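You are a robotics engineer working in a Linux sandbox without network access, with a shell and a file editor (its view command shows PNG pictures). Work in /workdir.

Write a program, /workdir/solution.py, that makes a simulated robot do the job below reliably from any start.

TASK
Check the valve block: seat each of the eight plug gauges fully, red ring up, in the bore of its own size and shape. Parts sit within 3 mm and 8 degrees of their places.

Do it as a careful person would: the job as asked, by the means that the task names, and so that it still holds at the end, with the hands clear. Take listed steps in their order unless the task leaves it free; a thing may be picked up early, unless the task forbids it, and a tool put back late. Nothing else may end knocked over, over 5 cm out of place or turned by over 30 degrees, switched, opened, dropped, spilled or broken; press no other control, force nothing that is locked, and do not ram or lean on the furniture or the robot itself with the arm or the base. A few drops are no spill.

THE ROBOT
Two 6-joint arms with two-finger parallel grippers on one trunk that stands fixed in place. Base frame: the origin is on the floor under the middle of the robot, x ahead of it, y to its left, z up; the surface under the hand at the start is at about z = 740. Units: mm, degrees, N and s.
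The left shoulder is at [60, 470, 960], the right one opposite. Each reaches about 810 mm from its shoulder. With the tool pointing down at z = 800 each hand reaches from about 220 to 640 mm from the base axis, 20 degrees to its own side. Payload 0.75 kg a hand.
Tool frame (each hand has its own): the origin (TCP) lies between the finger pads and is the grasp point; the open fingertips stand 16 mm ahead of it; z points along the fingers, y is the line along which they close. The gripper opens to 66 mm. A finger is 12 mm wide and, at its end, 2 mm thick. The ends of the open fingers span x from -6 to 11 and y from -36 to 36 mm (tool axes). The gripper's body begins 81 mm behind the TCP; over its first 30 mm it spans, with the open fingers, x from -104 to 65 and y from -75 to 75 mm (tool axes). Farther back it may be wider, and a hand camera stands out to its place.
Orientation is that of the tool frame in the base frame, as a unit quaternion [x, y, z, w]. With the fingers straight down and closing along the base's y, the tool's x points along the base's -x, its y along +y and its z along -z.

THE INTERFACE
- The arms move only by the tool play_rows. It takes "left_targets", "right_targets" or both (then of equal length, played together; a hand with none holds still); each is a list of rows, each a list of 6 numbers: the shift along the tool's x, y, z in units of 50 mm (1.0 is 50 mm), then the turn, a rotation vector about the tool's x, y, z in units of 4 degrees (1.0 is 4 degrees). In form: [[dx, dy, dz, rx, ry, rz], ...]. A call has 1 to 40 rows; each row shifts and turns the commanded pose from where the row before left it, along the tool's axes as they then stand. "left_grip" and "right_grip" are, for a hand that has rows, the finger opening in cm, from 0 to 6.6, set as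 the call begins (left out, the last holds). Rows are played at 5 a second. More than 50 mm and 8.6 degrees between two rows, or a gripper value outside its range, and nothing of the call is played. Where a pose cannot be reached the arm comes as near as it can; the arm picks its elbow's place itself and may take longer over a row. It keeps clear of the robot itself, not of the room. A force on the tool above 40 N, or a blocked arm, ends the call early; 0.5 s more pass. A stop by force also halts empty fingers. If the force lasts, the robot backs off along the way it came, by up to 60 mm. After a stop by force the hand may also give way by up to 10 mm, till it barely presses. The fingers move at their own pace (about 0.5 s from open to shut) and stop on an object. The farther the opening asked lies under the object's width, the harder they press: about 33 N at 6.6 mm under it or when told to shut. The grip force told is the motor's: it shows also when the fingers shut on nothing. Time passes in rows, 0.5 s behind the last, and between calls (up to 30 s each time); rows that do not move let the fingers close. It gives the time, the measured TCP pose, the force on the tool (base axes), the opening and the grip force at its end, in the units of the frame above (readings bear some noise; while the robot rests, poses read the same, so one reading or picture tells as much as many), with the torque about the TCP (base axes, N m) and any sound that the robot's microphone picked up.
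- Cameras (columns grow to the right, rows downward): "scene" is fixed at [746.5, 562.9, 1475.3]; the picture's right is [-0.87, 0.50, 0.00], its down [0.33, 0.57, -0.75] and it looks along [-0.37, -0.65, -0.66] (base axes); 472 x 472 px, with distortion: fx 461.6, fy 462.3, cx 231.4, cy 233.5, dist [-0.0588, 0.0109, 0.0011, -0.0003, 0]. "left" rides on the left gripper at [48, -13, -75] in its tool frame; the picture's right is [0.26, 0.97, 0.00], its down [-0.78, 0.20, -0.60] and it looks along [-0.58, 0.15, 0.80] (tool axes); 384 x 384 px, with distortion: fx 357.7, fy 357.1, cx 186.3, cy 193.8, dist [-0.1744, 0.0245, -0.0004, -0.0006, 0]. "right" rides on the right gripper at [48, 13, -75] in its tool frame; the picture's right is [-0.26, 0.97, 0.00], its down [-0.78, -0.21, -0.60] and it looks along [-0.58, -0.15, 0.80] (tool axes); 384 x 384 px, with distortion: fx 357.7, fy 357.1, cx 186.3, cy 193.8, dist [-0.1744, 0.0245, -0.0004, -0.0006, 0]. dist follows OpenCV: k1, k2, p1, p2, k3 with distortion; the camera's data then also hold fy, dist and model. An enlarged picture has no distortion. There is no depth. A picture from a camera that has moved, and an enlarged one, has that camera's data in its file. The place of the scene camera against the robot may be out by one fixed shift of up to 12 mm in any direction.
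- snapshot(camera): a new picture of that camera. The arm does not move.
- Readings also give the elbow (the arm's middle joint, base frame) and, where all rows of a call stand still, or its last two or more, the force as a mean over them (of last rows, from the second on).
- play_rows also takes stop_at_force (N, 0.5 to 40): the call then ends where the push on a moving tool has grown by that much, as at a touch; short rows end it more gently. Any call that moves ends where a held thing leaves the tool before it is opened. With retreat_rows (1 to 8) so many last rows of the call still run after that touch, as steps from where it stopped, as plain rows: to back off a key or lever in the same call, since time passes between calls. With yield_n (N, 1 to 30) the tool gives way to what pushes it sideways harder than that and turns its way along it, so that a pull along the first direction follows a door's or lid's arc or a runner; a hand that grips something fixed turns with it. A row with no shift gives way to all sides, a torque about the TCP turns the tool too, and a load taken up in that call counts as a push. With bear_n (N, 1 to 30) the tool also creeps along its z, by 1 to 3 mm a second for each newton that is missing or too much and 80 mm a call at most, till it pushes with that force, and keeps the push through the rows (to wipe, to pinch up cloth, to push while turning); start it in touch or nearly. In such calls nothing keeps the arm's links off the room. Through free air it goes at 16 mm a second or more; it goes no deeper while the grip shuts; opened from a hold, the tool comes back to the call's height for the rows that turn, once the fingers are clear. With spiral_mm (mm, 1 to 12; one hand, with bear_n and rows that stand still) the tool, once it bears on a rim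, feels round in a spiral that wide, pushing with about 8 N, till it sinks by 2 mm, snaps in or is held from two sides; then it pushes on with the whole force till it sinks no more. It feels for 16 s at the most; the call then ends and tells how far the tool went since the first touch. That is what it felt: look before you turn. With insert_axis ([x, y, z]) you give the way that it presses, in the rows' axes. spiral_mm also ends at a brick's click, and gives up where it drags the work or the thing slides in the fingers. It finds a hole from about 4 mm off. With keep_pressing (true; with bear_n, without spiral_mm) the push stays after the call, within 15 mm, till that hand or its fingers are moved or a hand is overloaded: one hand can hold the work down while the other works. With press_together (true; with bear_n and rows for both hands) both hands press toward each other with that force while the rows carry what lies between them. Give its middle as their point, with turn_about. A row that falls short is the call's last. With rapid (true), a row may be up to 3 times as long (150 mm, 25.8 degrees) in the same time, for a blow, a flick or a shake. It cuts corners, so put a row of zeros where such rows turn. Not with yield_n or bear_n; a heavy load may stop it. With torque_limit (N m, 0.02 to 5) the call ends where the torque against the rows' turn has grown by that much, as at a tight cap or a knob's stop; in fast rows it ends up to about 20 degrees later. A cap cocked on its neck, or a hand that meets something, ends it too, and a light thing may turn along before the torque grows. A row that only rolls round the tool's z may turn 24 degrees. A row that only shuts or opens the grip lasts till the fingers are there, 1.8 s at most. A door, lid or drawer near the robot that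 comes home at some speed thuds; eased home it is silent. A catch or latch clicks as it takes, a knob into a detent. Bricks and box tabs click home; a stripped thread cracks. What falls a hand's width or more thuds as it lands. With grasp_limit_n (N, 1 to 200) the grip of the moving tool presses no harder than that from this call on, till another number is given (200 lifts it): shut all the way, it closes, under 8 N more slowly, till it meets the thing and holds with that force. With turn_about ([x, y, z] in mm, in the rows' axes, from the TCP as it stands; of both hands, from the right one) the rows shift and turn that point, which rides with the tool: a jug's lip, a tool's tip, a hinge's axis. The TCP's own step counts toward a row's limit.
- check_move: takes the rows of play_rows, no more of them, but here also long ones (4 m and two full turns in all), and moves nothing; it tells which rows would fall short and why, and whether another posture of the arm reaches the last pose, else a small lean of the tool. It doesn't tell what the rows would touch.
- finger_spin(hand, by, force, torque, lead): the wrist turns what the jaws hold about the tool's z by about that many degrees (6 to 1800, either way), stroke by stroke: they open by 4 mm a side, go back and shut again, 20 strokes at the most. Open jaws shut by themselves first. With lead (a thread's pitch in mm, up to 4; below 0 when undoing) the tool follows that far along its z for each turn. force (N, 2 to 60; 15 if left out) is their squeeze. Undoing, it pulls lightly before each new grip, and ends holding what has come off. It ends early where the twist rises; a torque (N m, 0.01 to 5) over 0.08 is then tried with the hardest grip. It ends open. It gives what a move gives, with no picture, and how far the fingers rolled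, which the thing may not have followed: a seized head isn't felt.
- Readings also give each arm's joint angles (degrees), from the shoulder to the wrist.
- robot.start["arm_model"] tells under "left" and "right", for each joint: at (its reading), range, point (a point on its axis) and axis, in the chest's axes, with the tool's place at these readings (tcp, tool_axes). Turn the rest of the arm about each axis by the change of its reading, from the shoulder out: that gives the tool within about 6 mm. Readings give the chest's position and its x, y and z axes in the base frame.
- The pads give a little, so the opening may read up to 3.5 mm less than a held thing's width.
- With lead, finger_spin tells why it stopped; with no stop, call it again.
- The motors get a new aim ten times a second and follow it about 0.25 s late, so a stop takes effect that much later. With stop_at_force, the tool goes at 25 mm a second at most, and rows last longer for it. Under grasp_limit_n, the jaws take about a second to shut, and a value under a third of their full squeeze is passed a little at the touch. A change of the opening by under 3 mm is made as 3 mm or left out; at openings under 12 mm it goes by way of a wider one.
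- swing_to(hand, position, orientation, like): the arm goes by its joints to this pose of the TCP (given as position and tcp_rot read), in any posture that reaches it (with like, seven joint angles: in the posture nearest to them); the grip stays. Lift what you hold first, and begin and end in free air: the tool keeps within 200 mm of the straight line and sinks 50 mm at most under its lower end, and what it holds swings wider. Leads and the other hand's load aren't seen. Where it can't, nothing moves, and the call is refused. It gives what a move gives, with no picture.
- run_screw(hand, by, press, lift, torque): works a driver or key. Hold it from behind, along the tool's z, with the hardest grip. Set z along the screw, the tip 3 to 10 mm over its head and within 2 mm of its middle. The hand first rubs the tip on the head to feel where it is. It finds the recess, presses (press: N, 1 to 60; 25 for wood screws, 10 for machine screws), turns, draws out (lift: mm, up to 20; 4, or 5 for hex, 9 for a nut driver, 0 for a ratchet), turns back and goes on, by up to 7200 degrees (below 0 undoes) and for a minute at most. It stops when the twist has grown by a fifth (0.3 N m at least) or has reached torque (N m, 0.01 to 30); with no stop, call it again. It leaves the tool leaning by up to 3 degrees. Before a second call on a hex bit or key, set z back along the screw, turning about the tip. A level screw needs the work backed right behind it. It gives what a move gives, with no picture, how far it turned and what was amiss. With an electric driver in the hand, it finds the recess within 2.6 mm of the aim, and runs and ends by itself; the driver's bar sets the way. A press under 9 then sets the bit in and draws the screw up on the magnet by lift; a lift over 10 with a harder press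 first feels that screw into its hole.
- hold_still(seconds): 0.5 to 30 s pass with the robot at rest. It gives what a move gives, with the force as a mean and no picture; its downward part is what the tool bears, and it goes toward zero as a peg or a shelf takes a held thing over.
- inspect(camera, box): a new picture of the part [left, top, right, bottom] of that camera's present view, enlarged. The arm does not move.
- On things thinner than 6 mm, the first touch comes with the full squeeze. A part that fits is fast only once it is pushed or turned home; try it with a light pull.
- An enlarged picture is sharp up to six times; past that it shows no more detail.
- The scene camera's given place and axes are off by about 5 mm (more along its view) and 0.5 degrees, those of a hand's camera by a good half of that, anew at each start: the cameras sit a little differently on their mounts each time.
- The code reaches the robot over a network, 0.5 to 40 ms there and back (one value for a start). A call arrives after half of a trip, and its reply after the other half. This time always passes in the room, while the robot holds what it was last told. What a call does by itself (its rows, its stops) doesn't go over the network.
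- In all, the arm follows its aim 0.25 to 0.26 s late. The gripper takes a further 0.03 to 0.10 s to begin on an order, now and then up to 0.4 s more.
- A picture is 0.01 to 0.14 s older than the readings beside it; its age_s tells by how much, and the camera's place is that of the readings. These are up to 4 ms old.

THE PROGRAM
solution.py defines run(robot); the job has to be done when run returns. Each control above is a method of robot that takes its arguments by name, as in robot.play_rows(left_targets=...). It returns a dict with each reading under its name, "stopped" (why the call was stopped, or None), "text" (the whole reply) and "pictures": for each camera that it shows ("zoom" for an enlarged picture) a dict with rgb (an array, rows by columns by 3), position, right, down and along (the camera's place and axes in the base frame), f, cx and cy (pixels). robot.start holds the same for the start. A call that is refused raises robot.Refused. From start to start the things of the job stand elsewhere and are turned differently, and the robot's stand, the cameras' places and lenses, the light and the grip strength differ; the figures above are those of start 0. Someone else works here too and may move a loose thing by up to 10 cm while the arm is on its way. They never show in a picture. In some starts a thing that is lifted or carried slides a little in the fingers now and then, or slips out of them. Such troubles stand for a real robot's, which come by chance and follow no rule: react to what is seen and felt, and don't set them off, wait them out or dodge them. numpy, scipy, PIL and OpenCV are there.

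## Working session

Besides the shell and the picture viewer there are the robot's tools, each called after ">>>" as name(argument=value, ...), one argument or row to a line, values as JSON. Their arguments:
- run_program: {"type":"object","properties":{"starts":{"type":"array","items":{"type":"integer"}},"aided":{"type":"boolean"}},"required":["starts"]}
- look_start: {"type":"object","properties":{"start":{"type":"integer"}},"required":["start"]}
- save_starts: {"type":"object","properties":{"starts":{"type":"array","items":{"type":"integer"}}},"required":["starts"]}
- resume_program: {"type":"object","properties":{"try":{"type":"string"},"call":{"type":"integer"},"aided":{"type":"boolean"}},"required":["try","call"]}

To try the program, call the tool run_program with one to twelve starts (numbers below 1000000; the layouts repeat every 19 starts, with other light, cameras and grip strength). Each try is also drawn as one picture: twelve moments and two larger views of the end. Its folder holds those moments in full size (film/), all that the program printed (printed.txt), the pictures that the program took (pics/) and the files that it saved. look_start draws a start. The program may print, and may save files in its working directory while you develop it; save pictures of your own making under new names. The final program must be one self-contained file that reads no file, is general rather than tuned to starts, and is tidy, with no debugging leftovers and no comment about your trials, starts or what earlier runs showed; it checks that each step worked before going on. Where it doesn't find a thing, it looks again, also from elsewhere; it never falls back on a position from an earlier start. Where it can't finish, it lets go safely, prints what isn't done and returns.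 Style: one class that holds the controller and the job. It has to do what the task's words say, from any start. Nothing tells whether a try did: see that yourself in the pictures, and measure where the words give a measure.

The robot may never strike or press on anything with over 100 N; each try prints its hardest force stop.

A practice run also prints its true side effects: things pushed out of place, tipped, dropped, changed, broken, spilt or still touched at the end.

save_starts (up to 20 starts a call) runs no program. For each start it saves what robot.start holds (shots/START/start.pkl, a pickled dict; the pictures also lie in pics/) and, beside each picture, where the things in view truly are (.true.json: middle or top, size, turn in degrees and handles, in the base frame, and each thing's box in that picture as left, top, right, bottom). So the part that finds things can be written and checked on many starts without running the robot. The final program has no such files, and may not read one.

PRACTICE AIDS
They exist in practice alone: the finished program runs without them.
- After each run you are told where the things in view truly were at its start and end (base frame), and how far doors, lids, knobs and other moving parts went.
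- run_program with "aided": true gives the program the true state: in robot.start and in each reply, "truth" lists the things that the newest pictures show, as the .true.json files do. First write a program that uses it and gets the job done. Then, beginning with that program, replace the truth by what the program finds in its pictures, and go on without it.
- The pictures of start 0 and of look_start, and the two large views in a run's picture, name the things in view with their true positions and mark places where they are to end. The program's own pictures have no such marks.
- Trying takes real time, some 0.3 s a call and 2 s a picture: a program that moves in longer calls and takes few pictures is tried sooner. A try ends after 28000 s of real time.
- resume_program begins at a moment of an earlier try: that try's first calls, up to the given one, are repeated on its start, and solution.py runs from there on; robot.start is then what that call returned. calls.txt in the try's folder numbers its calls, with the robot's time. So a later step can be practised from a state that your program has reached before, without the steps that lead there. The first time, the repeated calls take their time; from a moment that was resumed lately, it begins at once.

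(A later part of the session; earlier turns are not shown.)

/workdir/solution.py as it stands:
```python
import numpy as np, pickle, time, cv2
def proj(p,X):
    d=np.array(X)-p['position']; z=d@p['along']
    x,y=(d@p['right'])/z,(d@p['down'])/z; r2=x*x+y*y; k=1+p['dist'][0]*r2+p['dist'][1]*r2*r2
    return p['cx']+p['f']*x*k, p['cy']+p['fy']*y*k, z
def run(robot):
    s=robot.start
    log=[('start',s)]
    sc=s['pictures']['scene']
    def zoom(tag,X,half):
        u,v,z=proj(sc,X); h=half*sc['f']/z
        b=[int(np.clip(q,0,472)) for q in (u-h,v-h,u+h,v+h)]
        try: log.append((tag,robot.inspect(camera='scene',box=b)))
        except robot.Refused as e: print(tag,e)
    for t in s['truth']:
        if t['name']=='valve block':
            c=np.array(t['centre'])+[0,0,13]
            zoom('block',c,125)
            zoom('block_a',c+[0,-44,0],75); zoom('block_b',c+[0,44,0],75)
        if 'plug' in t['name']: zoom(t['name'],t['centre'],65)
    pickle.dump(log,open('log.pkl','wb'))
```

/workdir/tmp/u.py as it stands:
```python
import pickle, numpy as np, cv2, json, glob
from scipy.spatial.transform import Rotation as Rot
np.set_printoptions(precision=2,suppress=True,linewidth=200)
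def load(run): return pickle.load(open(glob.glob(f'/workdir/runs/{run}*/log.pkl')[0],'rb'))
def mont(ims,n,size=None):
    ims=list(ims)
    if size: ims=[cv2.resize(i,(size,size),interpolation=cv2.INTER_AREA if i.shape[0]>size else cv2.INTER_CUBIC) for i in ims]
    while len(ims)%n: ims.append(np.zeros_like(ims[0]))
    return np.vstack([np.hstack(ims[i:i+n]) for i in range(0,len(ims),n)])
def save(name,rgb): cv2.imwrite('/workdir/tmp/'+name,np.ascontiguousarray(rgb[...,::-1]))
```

View /workdir/tmp/z.png

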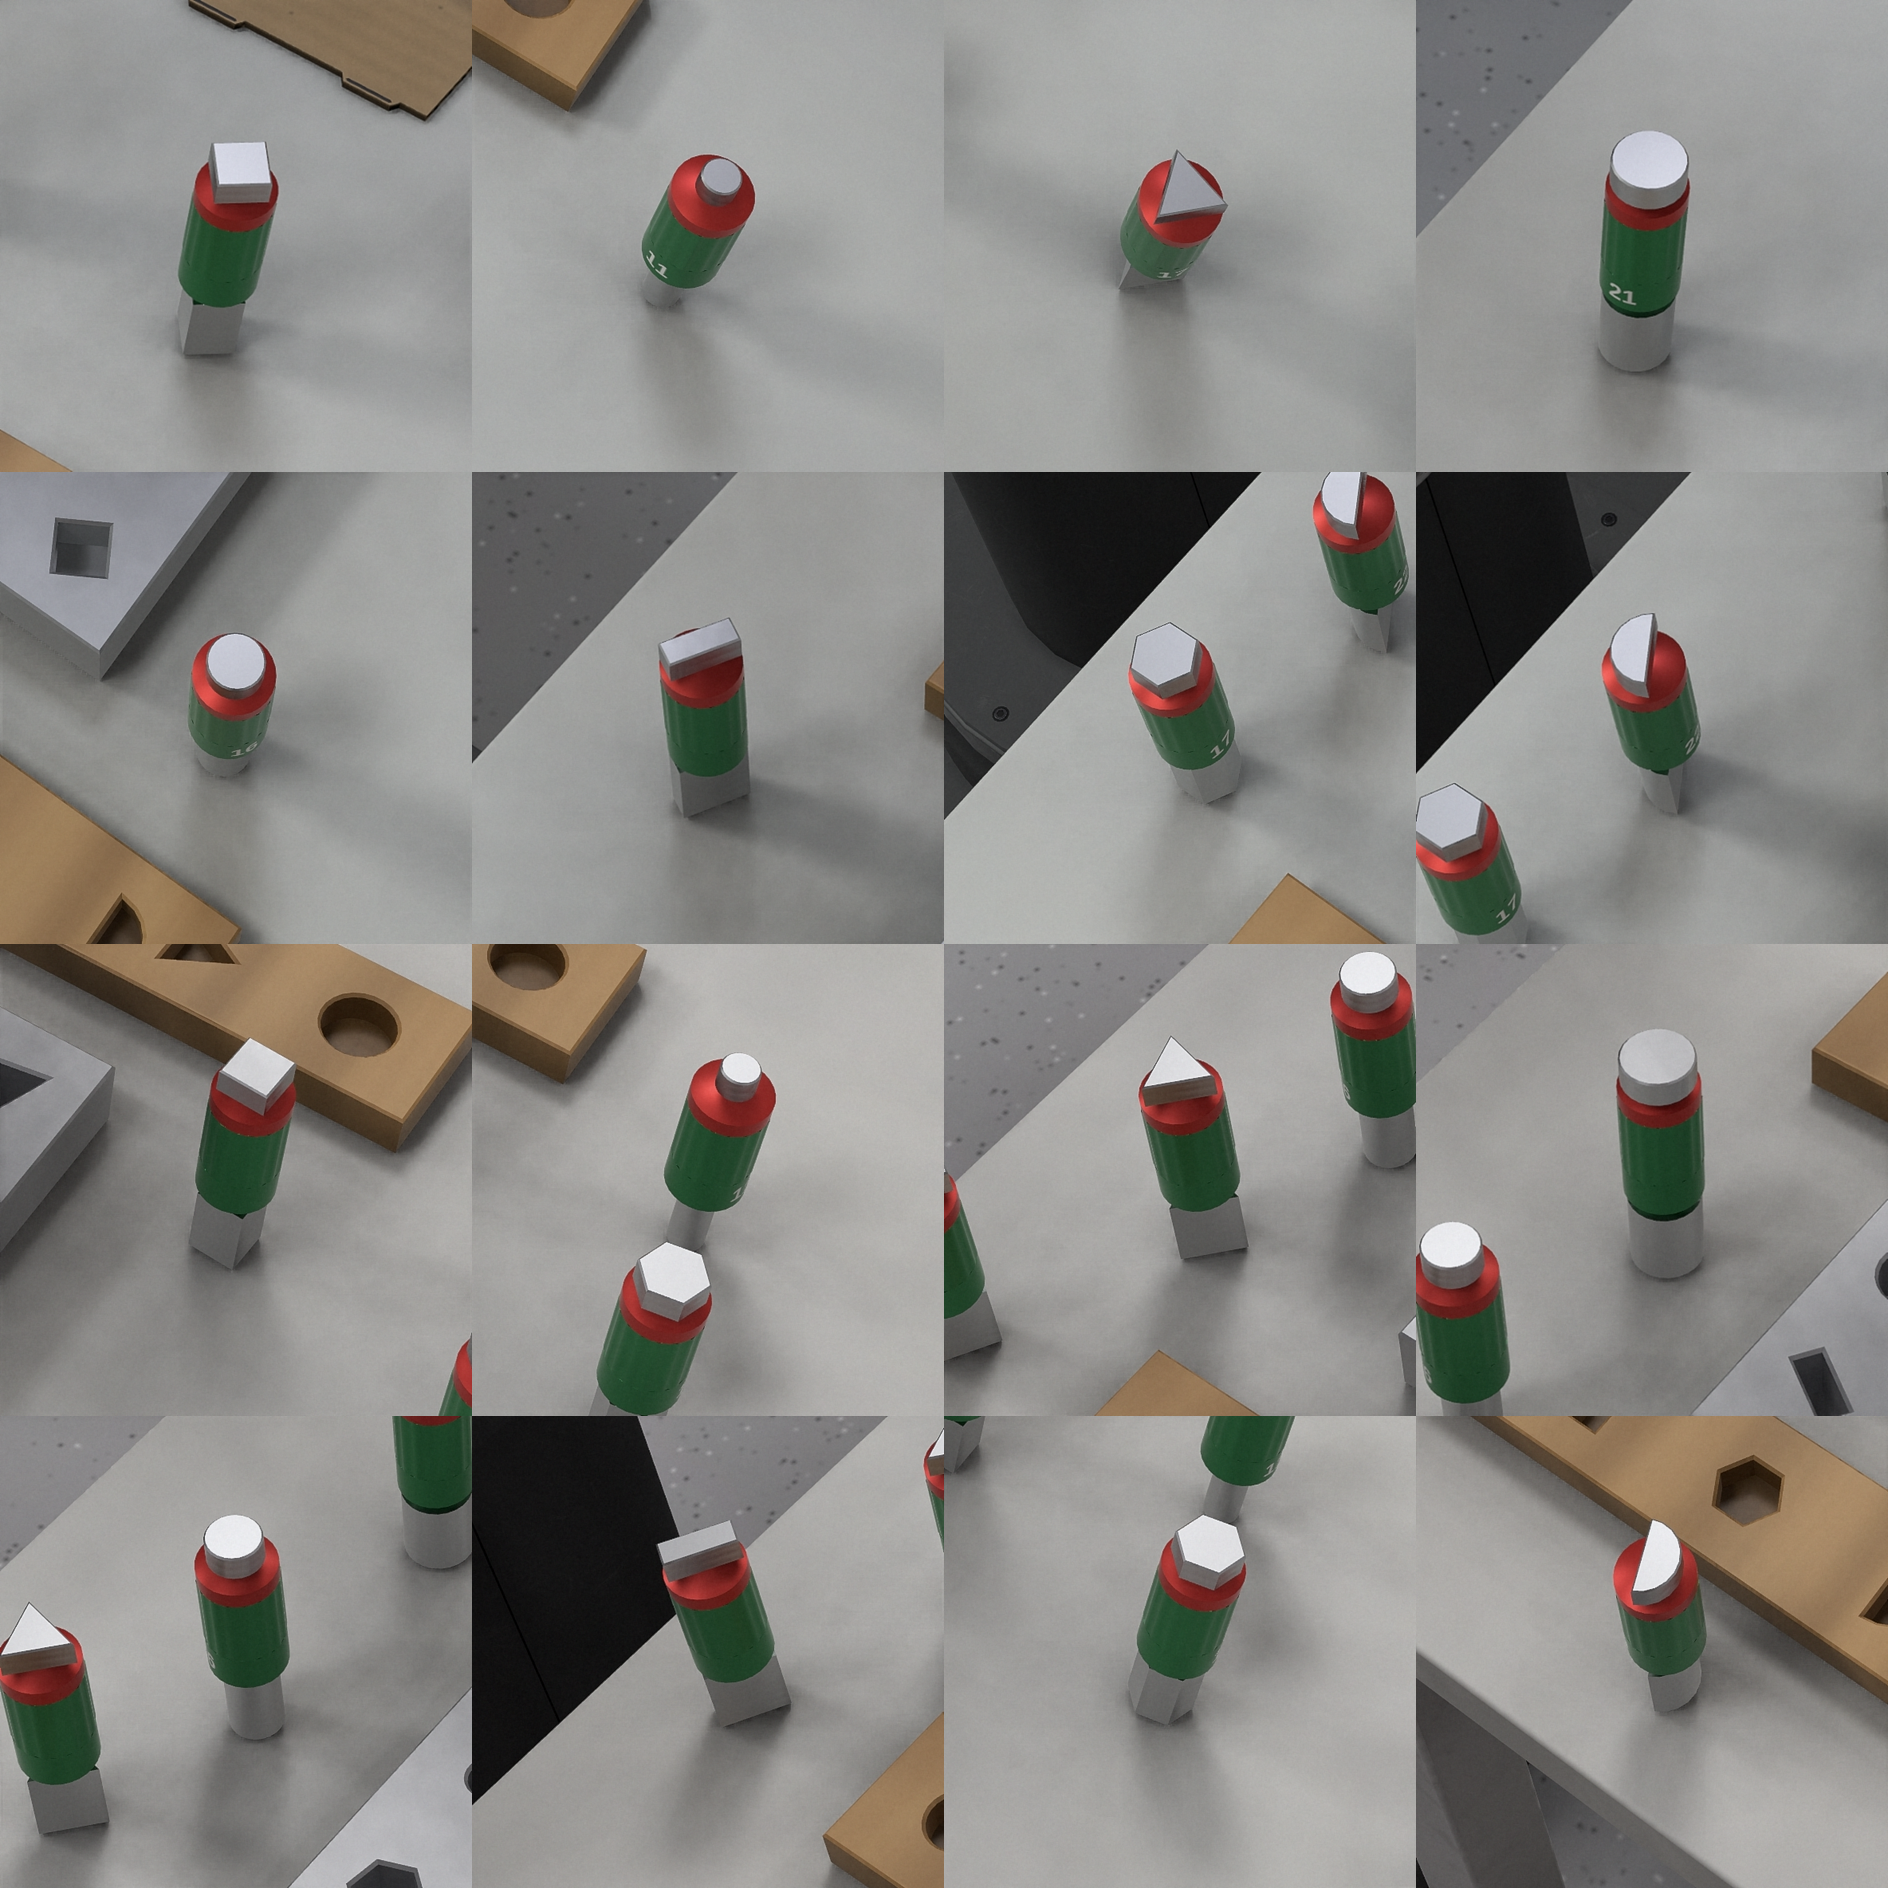

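View /workdir/tmp/z2.png

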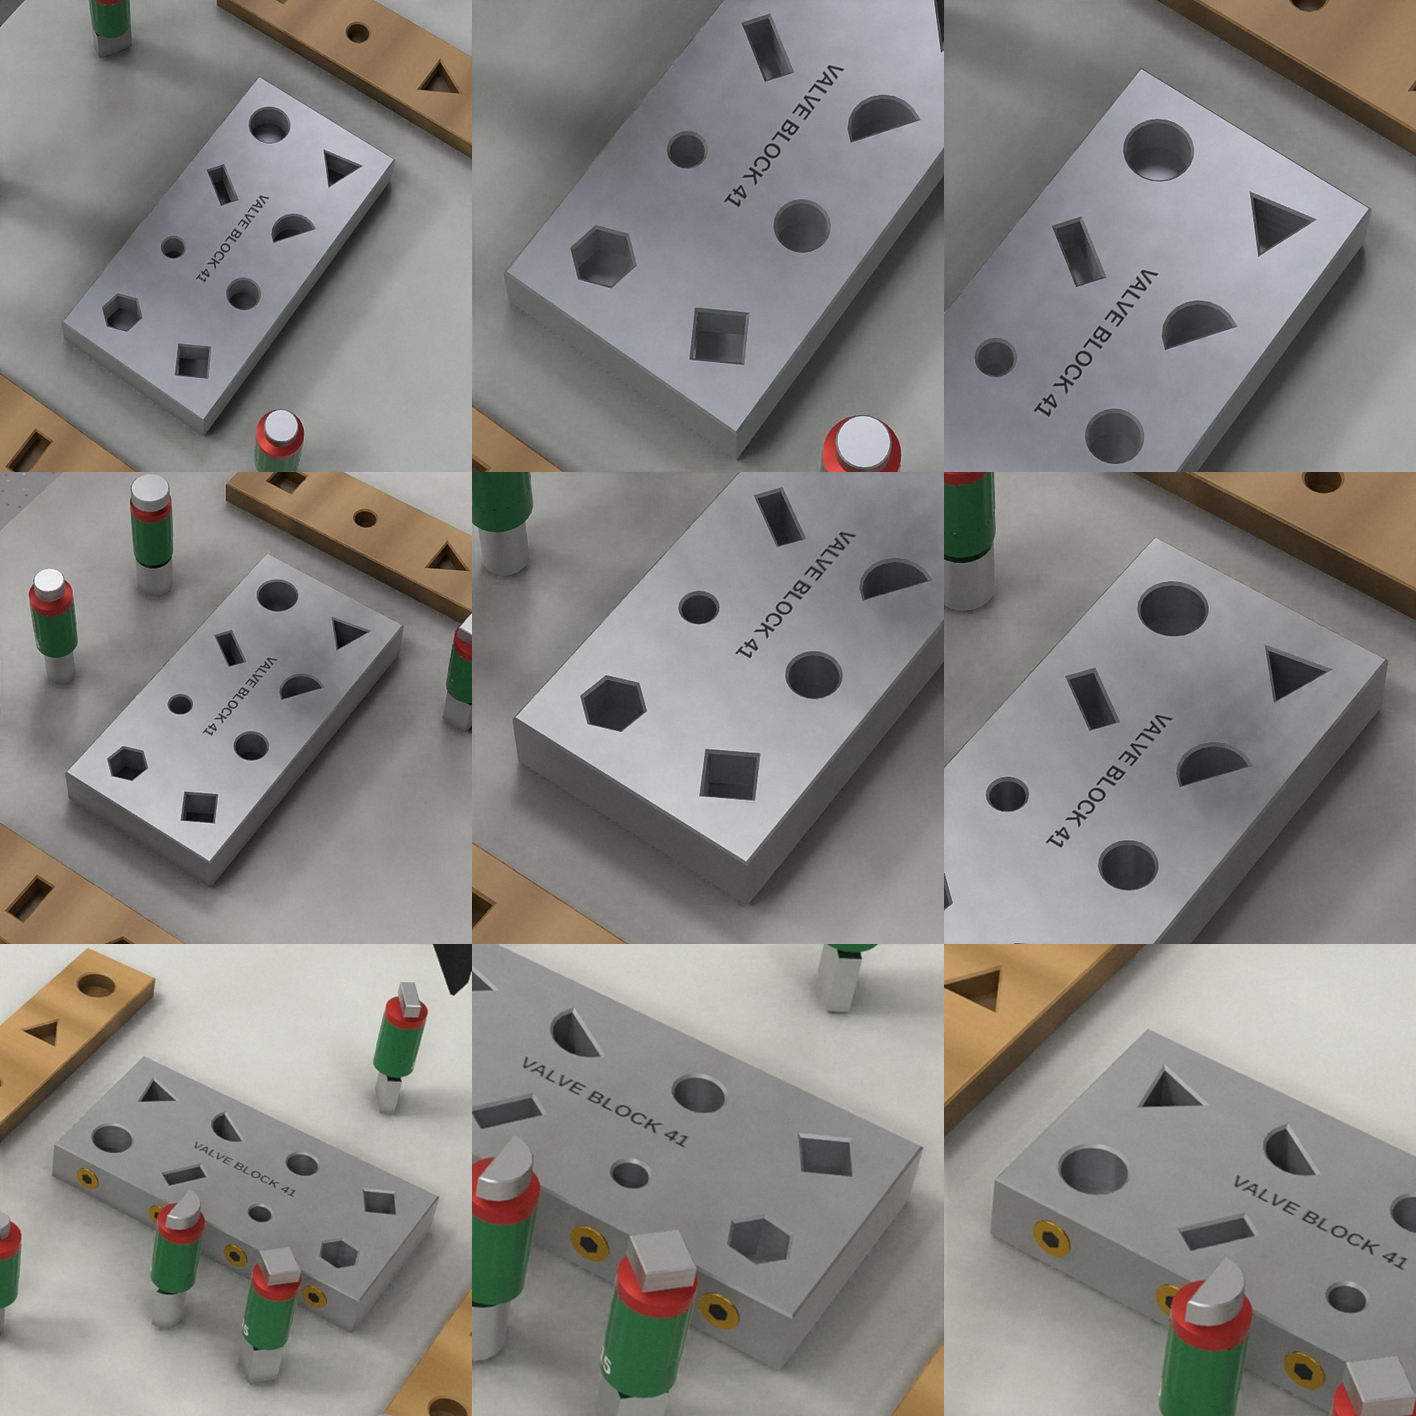

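```bash
cd /workdir/tmp; cat > rect.py <<'E'
from u import *
L=load('005_start15'); p=dict(L)['block']['pictures']['zoom']
# block frame: X along base x (short), Y along base y (long)
src=np.float32([[267.5,82.5],[403,152.5],[209.5,389],[66.5,300]])
dst=np.float32([[-46,92],[46,92],[46,-92],[-46,-92]])
S=8
H=cv2.getPerspectiveTransform(src,np.float32([[(100-y)*S,(54-x)*S] for x,y in dst]))
im=cv2.warpPerspective(p['rgb'],H,(200*S,108*S),flags=cv2.INTER_CUBIC)
for y in (-66,-22,22,66): cv2.line(im,((100-y)*S,0),((100-y)*S,108*S),(255,255,0),1)
for x in (-24,24): cv2.line(im,(0,(54-x)*S),(200*S,(54-x)*S),(255,255,0),1)
save('z.png',im)
E
python3 rect.py
```

```text
(no output)
```

View /workdir/tmp/z.png

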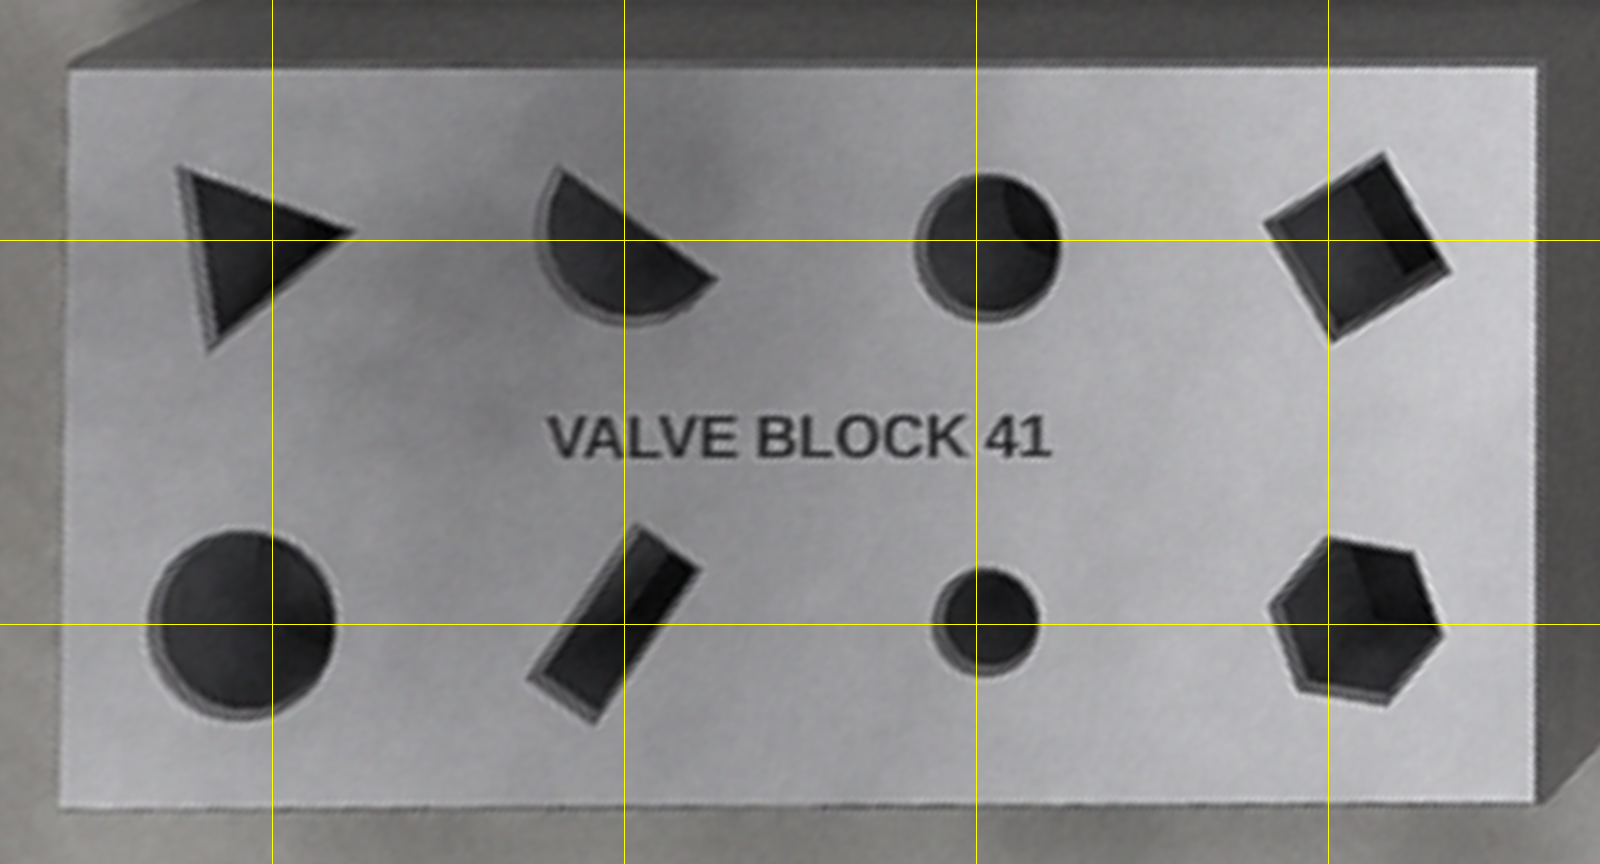

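```bash
cd /workdir/tmp; cat > ba_block.py <<'E'
from u import *
from scipy.optimize import least_squares
from scipy.ndimage import map_coordinates, gaussian_filter
def poly(pts,n=6):
    pts=np.array(pts); P=[];D=[]
    for a,b in zip(pts,np.roll(pts,-1,0)):
        for t in np.linspace(.15,.85,n): P.append(a+(b-a)*t); D.append((b-a)/np.linalg.norm(b-a))
    return np.array(P),np.array(D)
def ngon(k,rin,n): 
    a=np.arange(k)*2*np.pi/k; return poly(np.c_[np.cos(a),np.sin(a)]*rin/np.cos(np.pi/k),n)
def circ(r,a0=0,a1=2*np.pi,n=32):
    a=np.linspace(a0,a1,n,endpoint=False); return np.c_[np.cos(a),np.sin(a)]*r,np.c_[-np.sin(a),np.cos(a)]
names=['tri','half','med','sq','large','flat','small','hex']
q0=np.array([[23,69,40,7.1,0],[26,21,145,12.4,1.3],[23,-23,0,9.4,0],[23,-69,-15,8.9,0],[-23,69,0,11.9,0],[-23,23,-35,11.9,5.3],[-23,-23,0,6.9,0],[-23,-69,20,9.9,0]],float)
def model(q):
    P=[];D=[]
    for nm,(x,y,a,s,t) in zip(names,q):
        if nm=='tri': p,d=ngon(3,s,10)
        elif nm=='sq': p,d=ngon(4,s,8)
        elif nm=='hex': p,d=ngon(6,s,5)
        elif nm=='flat': p,d=poly([[s,t],[-s,t],[-s,-t],[s,-t]],8)
        elif nm=='half':
            p,d=circ(s,-1.4,1.4,20); p=np.r_[p,np.c_[-t*np.ones(12),np.linspace(10,-10,12)]]; d=np.r_[d,np.tile([0,-1],(12,1))]
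        else: p,d=circ(s); a=0
        R=Rot.from_euler('z',a,degrees=True).as_matrix()[:2,:2]
        P.append(p@R.T+[x,y]);D.append(d@R.T)
    return np.vstack(P),np.vstack(D)
oP,oD=poly([[46,92],[-46,92],[-46,-92],[46,-92]],24)
def full(q):
    P,D=model(q); P=np.r_[P,oP]; D=np.r_[D,oD]
    return np.c_[P,np.zeros(len(P))],np.c_[D,np.zeros(len(P))]
def pr(p,x,P):
    c=P@Rot.from_rotvec(x[:3]).as_matrix().T+x[3:6]
    return c[:,:2]/c[:,2:]*p['f']+[p['cx'],p['cy']]
views=[]
corn={'005_start15':[[267.5,82.5],[403,152.5],[209.5,389],[66.5,300]],'005_start7':[[260,77],[395,159],[204,420],[63,323]],'005_start11':[[53,202],[143,113],[438,252],[360,358]]}
for run,c in corn.items():
    L=dict(load(run)); p=L['block']['pictures']['zoom']
    K=np.array([[p['f'],0,p['cx']],[0,p['f'],p['cy']],[0,0,1]])
    O=np.array([[-46,92,0],[46,92,0],[46,-92,0],[-46,-92,0]],float)
    Rc=np.array([p['right'],p['down'],p['along']]); B=np.array([t['centre'] for t in L['start']['truth'] if t['name']=='valve block'][0])+[0,0,13]
    x=np.r_[Rot.from_matrix(Rc).as_rotvec(),Rc@(B-p['position'])]
    x0=x.copy()
    x=least_squares(lambda x:np.r_[(pr(p,x,O)-c).ravel(),(x-x0)[:3]*100],x).x
    views.append(dict(x=x,x0=x0,p=[L[k]['pictures']['zoom'] for k in('block','block_a','block_b')]))
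q=q0.copy()
for it,w in enumerate([6,5,4,3,3,3]):
    P,D=full(q); obs=[]
    for i,v in enumerate(views):
        for p in v['p']:
            g=gaussian_filter(p['rgb'].astype(float).mean(2),.7)
            uv=pr(p,v['x'],P); t=pr(p,v['x'],P+D*.1)-uv; t/=np.linalg.norm(t,axis=1)[:,None]; n=np.c_[t[:,1],-t[:,0]]
            s=np.arange(-w,w+.1,.25); X=uv[:,None]+n[:,None]*s[None,:,None]
            prof=map_coordinates(g,[X[...,1],X[...,0]],order=1,cval=np.nan)
            d=np.abs(prof[:,4:]-prof[:,:-4]); ss=s[2:-2]
            ok=~np.isnan(d).any(1); d[~ok]=0
            pk=(d[:,1:-1]>=d[:,2:])&(d[:,1:-1]>d[:,:-2])&(d[:,1:-1]>np.maximum(4,.3*d.max(1))[:,None])
            cost=np.where(pk,np.abs(ss[1:-1]),99); k=cost.argmin(1); ok&=cost.min(1)<50
            obs.append((i,p,ok,uv+n*ss[1:-1][k][:,None],n))
    def res(z):
        qq=z[:40].reshape(8,5); P,D=full(qq); r=[(qq-q0).ravel()*1e-2]
        for i,p,ok,m,n in obs: r.append((((pr(p,z[40+6*i:46+6*i],P)-m)*n).sum(1))[ok])
        return np.concatenate(r)
    z=np.r_[q.ravel(),np.concatenate([v['x'] for v in views])]
    if it<2:
        o=least_squares(lambda y:res(np.r_[z[:40],y]),z[40:],loss='cauchy',f_scale=1,x_scale='jac'); z[40:]=o.x
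    else:
        o=least_squares(res,z,loss='cauchy',f_scale=.4,x_scale='jac'); z=o.x
    q=z[:40].reshape(8,5)
    for i,v in enumerate(views): v['x']=z[40+6*i:46+6*i]
    print(it,np.median(np.abs(o.fun)))
for n,r in zip(names,q): print(n,r)
for v in views: print(np.degrees((Rot.from_rotvec(v['x'][:3])*Rot.from_rotvec(v['x0'][:3]).inv()).as_rotvec()),v['x'][3:]-v['x0'][3:])
ims=[]
P,D=full(q)
for v in views:
    for p in v['p'][1:]:
        im=cv2.resize(p['rgb'],None,fx=2,fy=2,interpolation=cv2.INTER_CUBIC)
        for u in pr(p,v['x'],P): cv2.circle(im,tuple(np.round((u*2+.5)*16).astype(int).tolist()),16,(255,255,0),-1,shift=4)
        ims.append(im)
save('z.png',mont(ims[:4],2))
E
python3 ba_block.py
```

```text
0 0.6291388664117452
1 0.5192595729746128
2 0.20514771090084527
3 0.2111278190593604
4 0.2334542934906464
5 0.2420174180165671
tri [23.35 69.63 39.8   6.96 -0.  ]
half [ 25.83  21.53 144.8   12.23   1.22]
med [ 23.43 -23.09   0.     9.33  -0.  ]
sq [ 23.45 -69.53 -15.2    8.82  -0.  ]
large [-23.41  69.71   0.    11.85  -0.  ]
flat [-23.39  23.38 -34.92  11.89   5.25]
small [-23.4  -23.01   0.     6.79  -0.  ]
hex [-23.4  -69.47  20.07   9.83  -0.  ]
[-0.06  0.67 -0.28] [ 1.99 -6.3  17.76]
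[-0.08  1.13 -0.5 ] [-1.65  3.69 26.12]
[ 0.14 -0.47  0.25] [ 7.32 -6.27 13.85]
```

View /workdir/tmp/z.png

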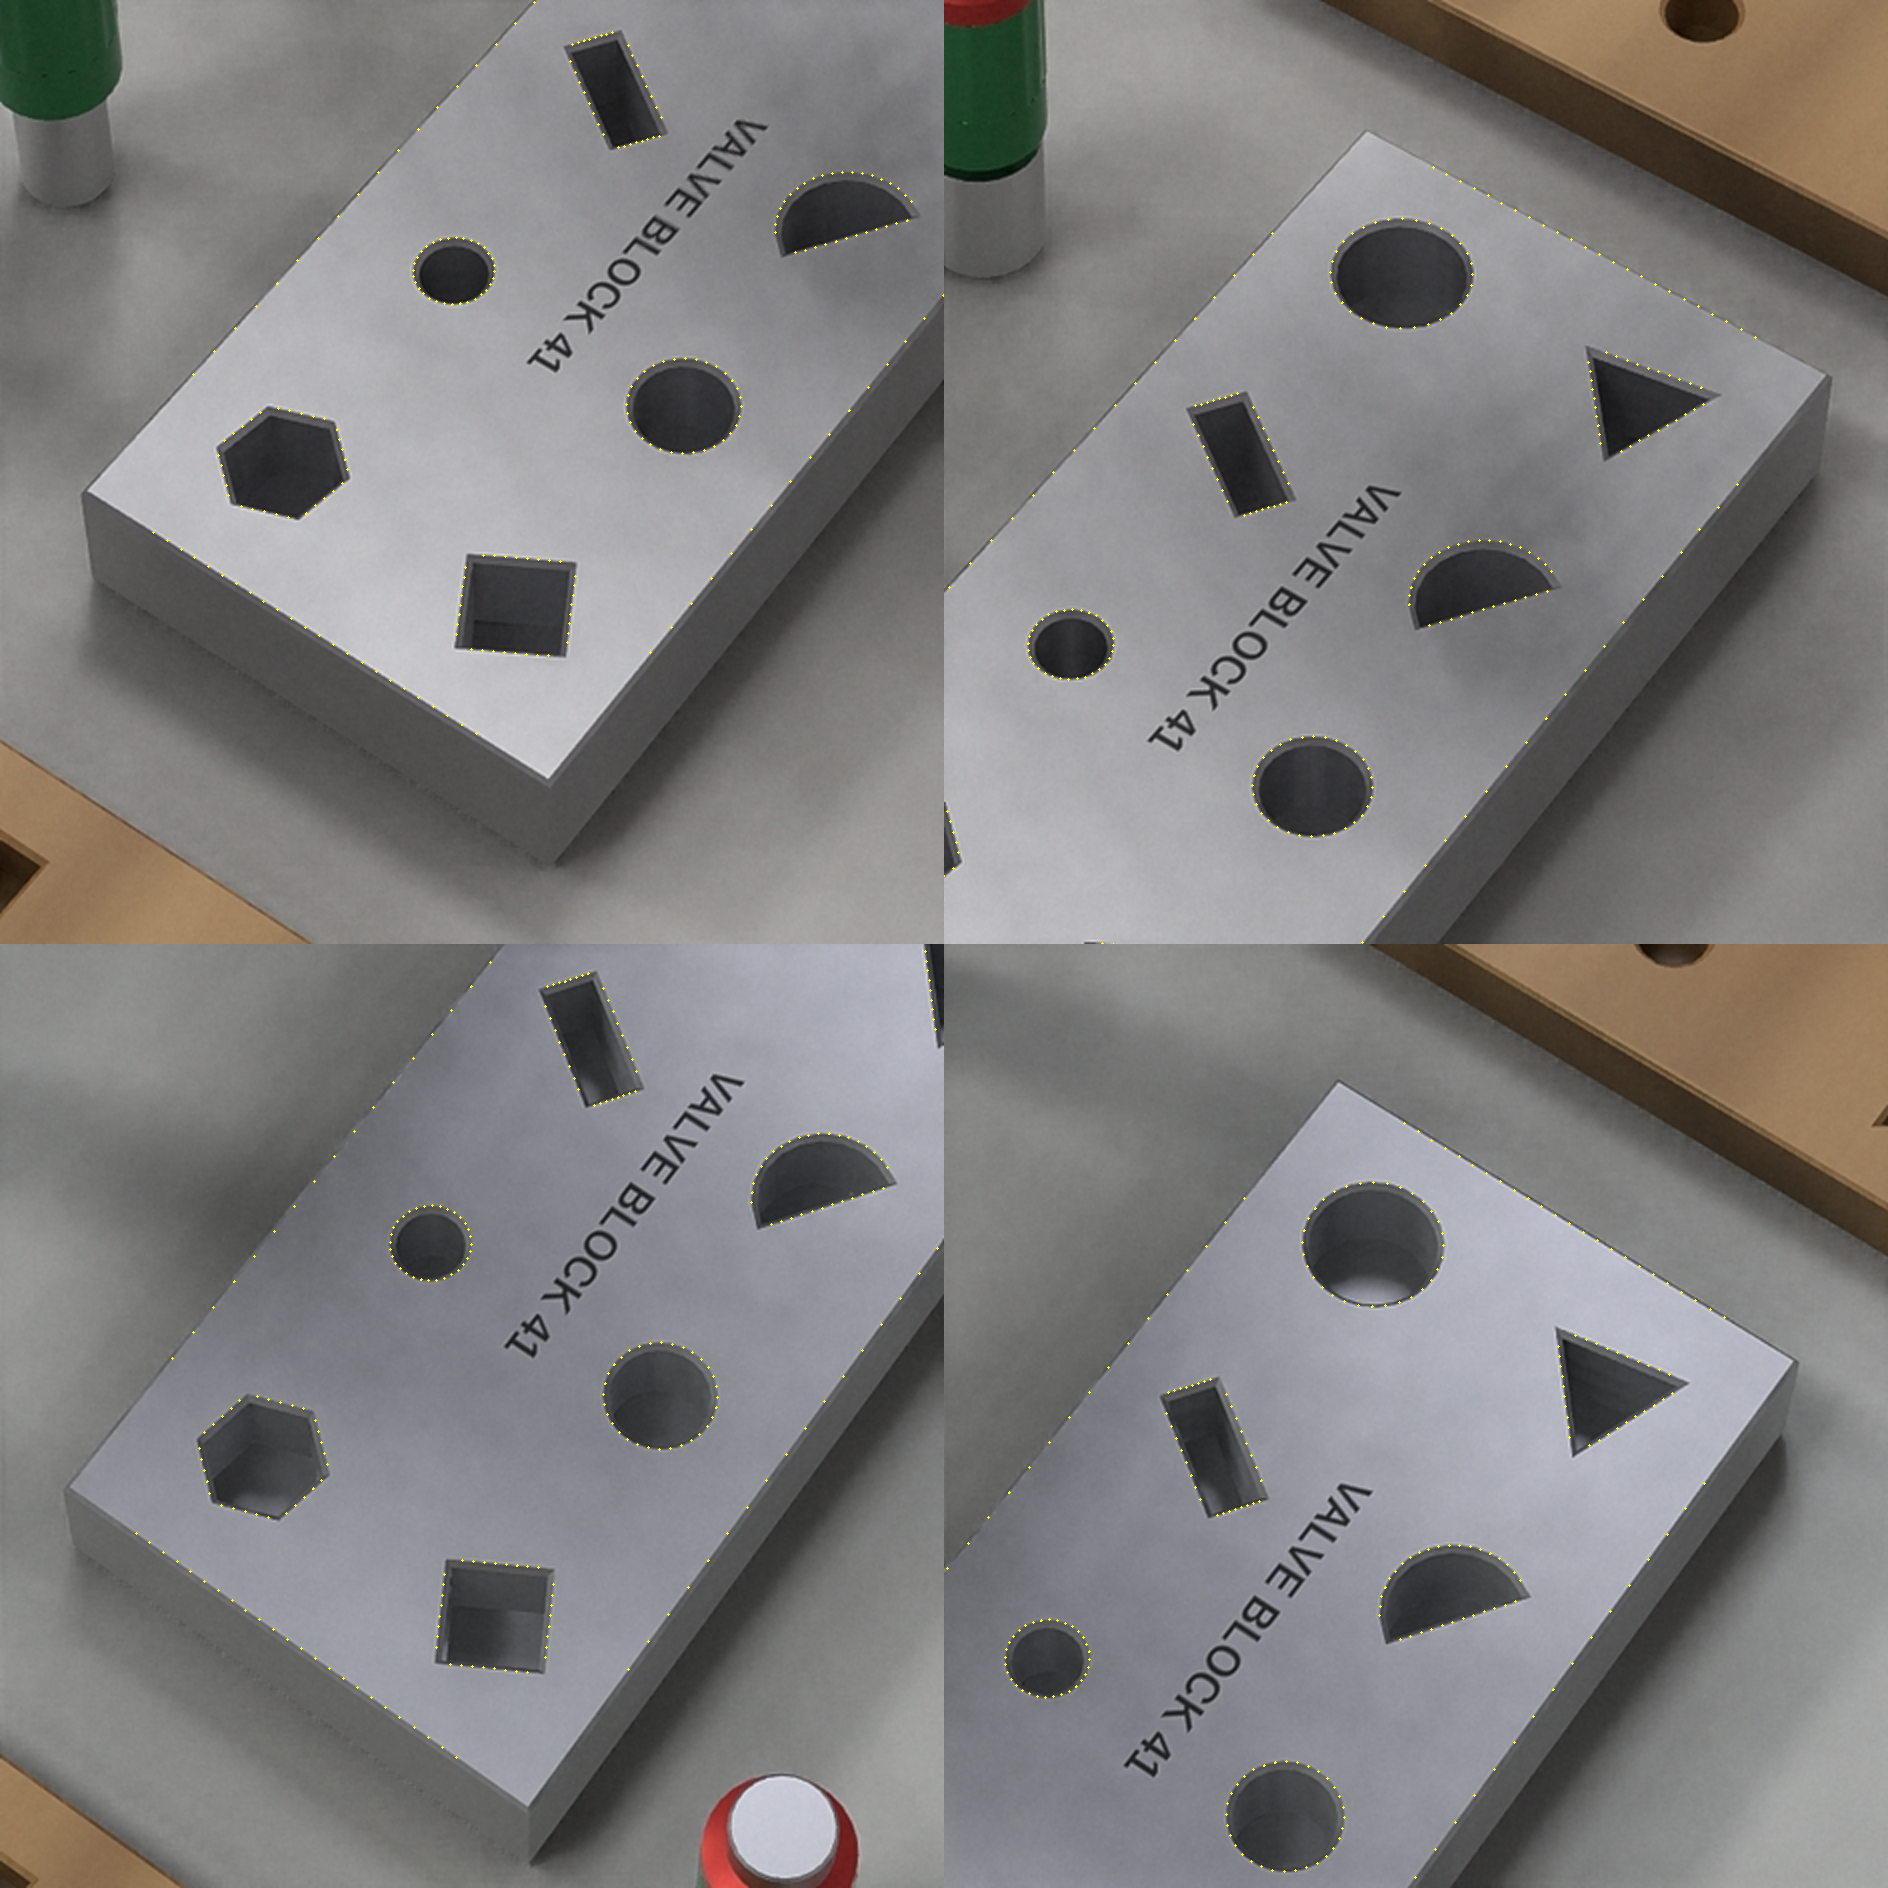

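```bash
cd /workdir; cat > tmp/base.py <<'E'
import numpy as np, pickle, time
from scipy.spatial.transform import Rotation as Rot
np.set_printoptions(precision=2,suppress=True,linewidth=200)
def down(yaw,lean=0):
    return Rot.from_euler('ZY',[yaw,-lean],degrees=True).as_matrix()@np.diag([-1.,1,-1])
class R:
    def __init__(s,robot):
        s.robot=robot; s.last=robot.start; s.log=[('start',robot.start,None,None)]
        s.cmd={h:s.pose(h) for h in('left','right')}
    def pose(s,h):
        return np.array(s.last[h+'_position']),Rot.from_quat(s.last[h+'_tcp_rot']).as_matrix()
    def go(s,h,p,Rm,step=40,tag='',**kw):
        p0,R0=s.cmd[h]; p=np.array(p,float)
        rv=Rot.from_matrix(R0.T@Rm).as_rotvec()
        n=int(max(1,np.ceil(np.linalg.norm(p-p0)/step),np.ceil(np.degrees(np.linalg.norm(rv))/8)))
        rows=[];Rc=R0
        for i in range(n):
            rows.append(list(Rc.T@(p-p0)/n/50)+list(np.degrees(rv)/n/4)); Rc=Rc@Rot.from_rotvec(rv/n).as_matrix()
        r=s.robot.play_rows(**{h+'_targets':rows},**kw); s.last=r; s.cmd[h]=(p,Rm)
        q,Q=s.pose(h)
        print(tag,h[0],r['t'],p,'err',q-p,'rot',np.degrees(Rot.from_matrix(Q@Rm.T).as_rotvec()),'F',r[h+'_force'],'J',r[h+'_joint angles'],r['stopped'] or '')
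    def pic(s,h,tag,box=(0,0,384,384)):
        r=s.robot.inspect(camera=h,box=list(box))
        s.log.append((tag,r,s.last,s.cmd.get(h)))
E
cat tmp/base.py > solution.py; cat >> solution.py <<'E'
def run(robot):
    c=R(robot)
    p,Q=c.cmd['right']; c.go('right',p+[-30,-250,0],Q)
    h='left'
    P=np.array([420,88,890.])
    c.go(h,P,down(0))
    B=(48,0,336,288)
    c.pic(h,'a'); c.pic(h,'b',B); c.pic(h,'wide',(0,0,384,192))
    for ax in range(3):
        for d in [1,2,3,4,6,8,12,10,8,6,4,2,0,-4,-8,0]:
            e=np.zeros(3);e[ax]=d
            c.go(h,P+e,down(0),tag='ax%d'%ax); c.pic(h,'ax%d'%ax,B)
    for yaw in [1,2,3,2,1,0,-30,-60,-90,-45,0,45,90,0]:
        c.go(h,P,down(yaw)); c.pic(h,'yaw%d'%yaw)
    for lean in [1,2,3,2,1,0,-15,-30,0,15,30]:
        c.go(h,P-[lean*1.5,0,0],down(0,lean)); c.pic(h,'lean%d'%lean)
    for lean in [0,15,30]:
        c.go(h,P-[lean*1.,-lean,0],down(-45,lean)); c.pic(h,'rlean%d'%lean)
    c.go(h,[420,88,980],down(0));c.pic(h,'high')
    pickle.dump(c.log,open('log.pkl','wb'))
E
```

```text
(no output)
```

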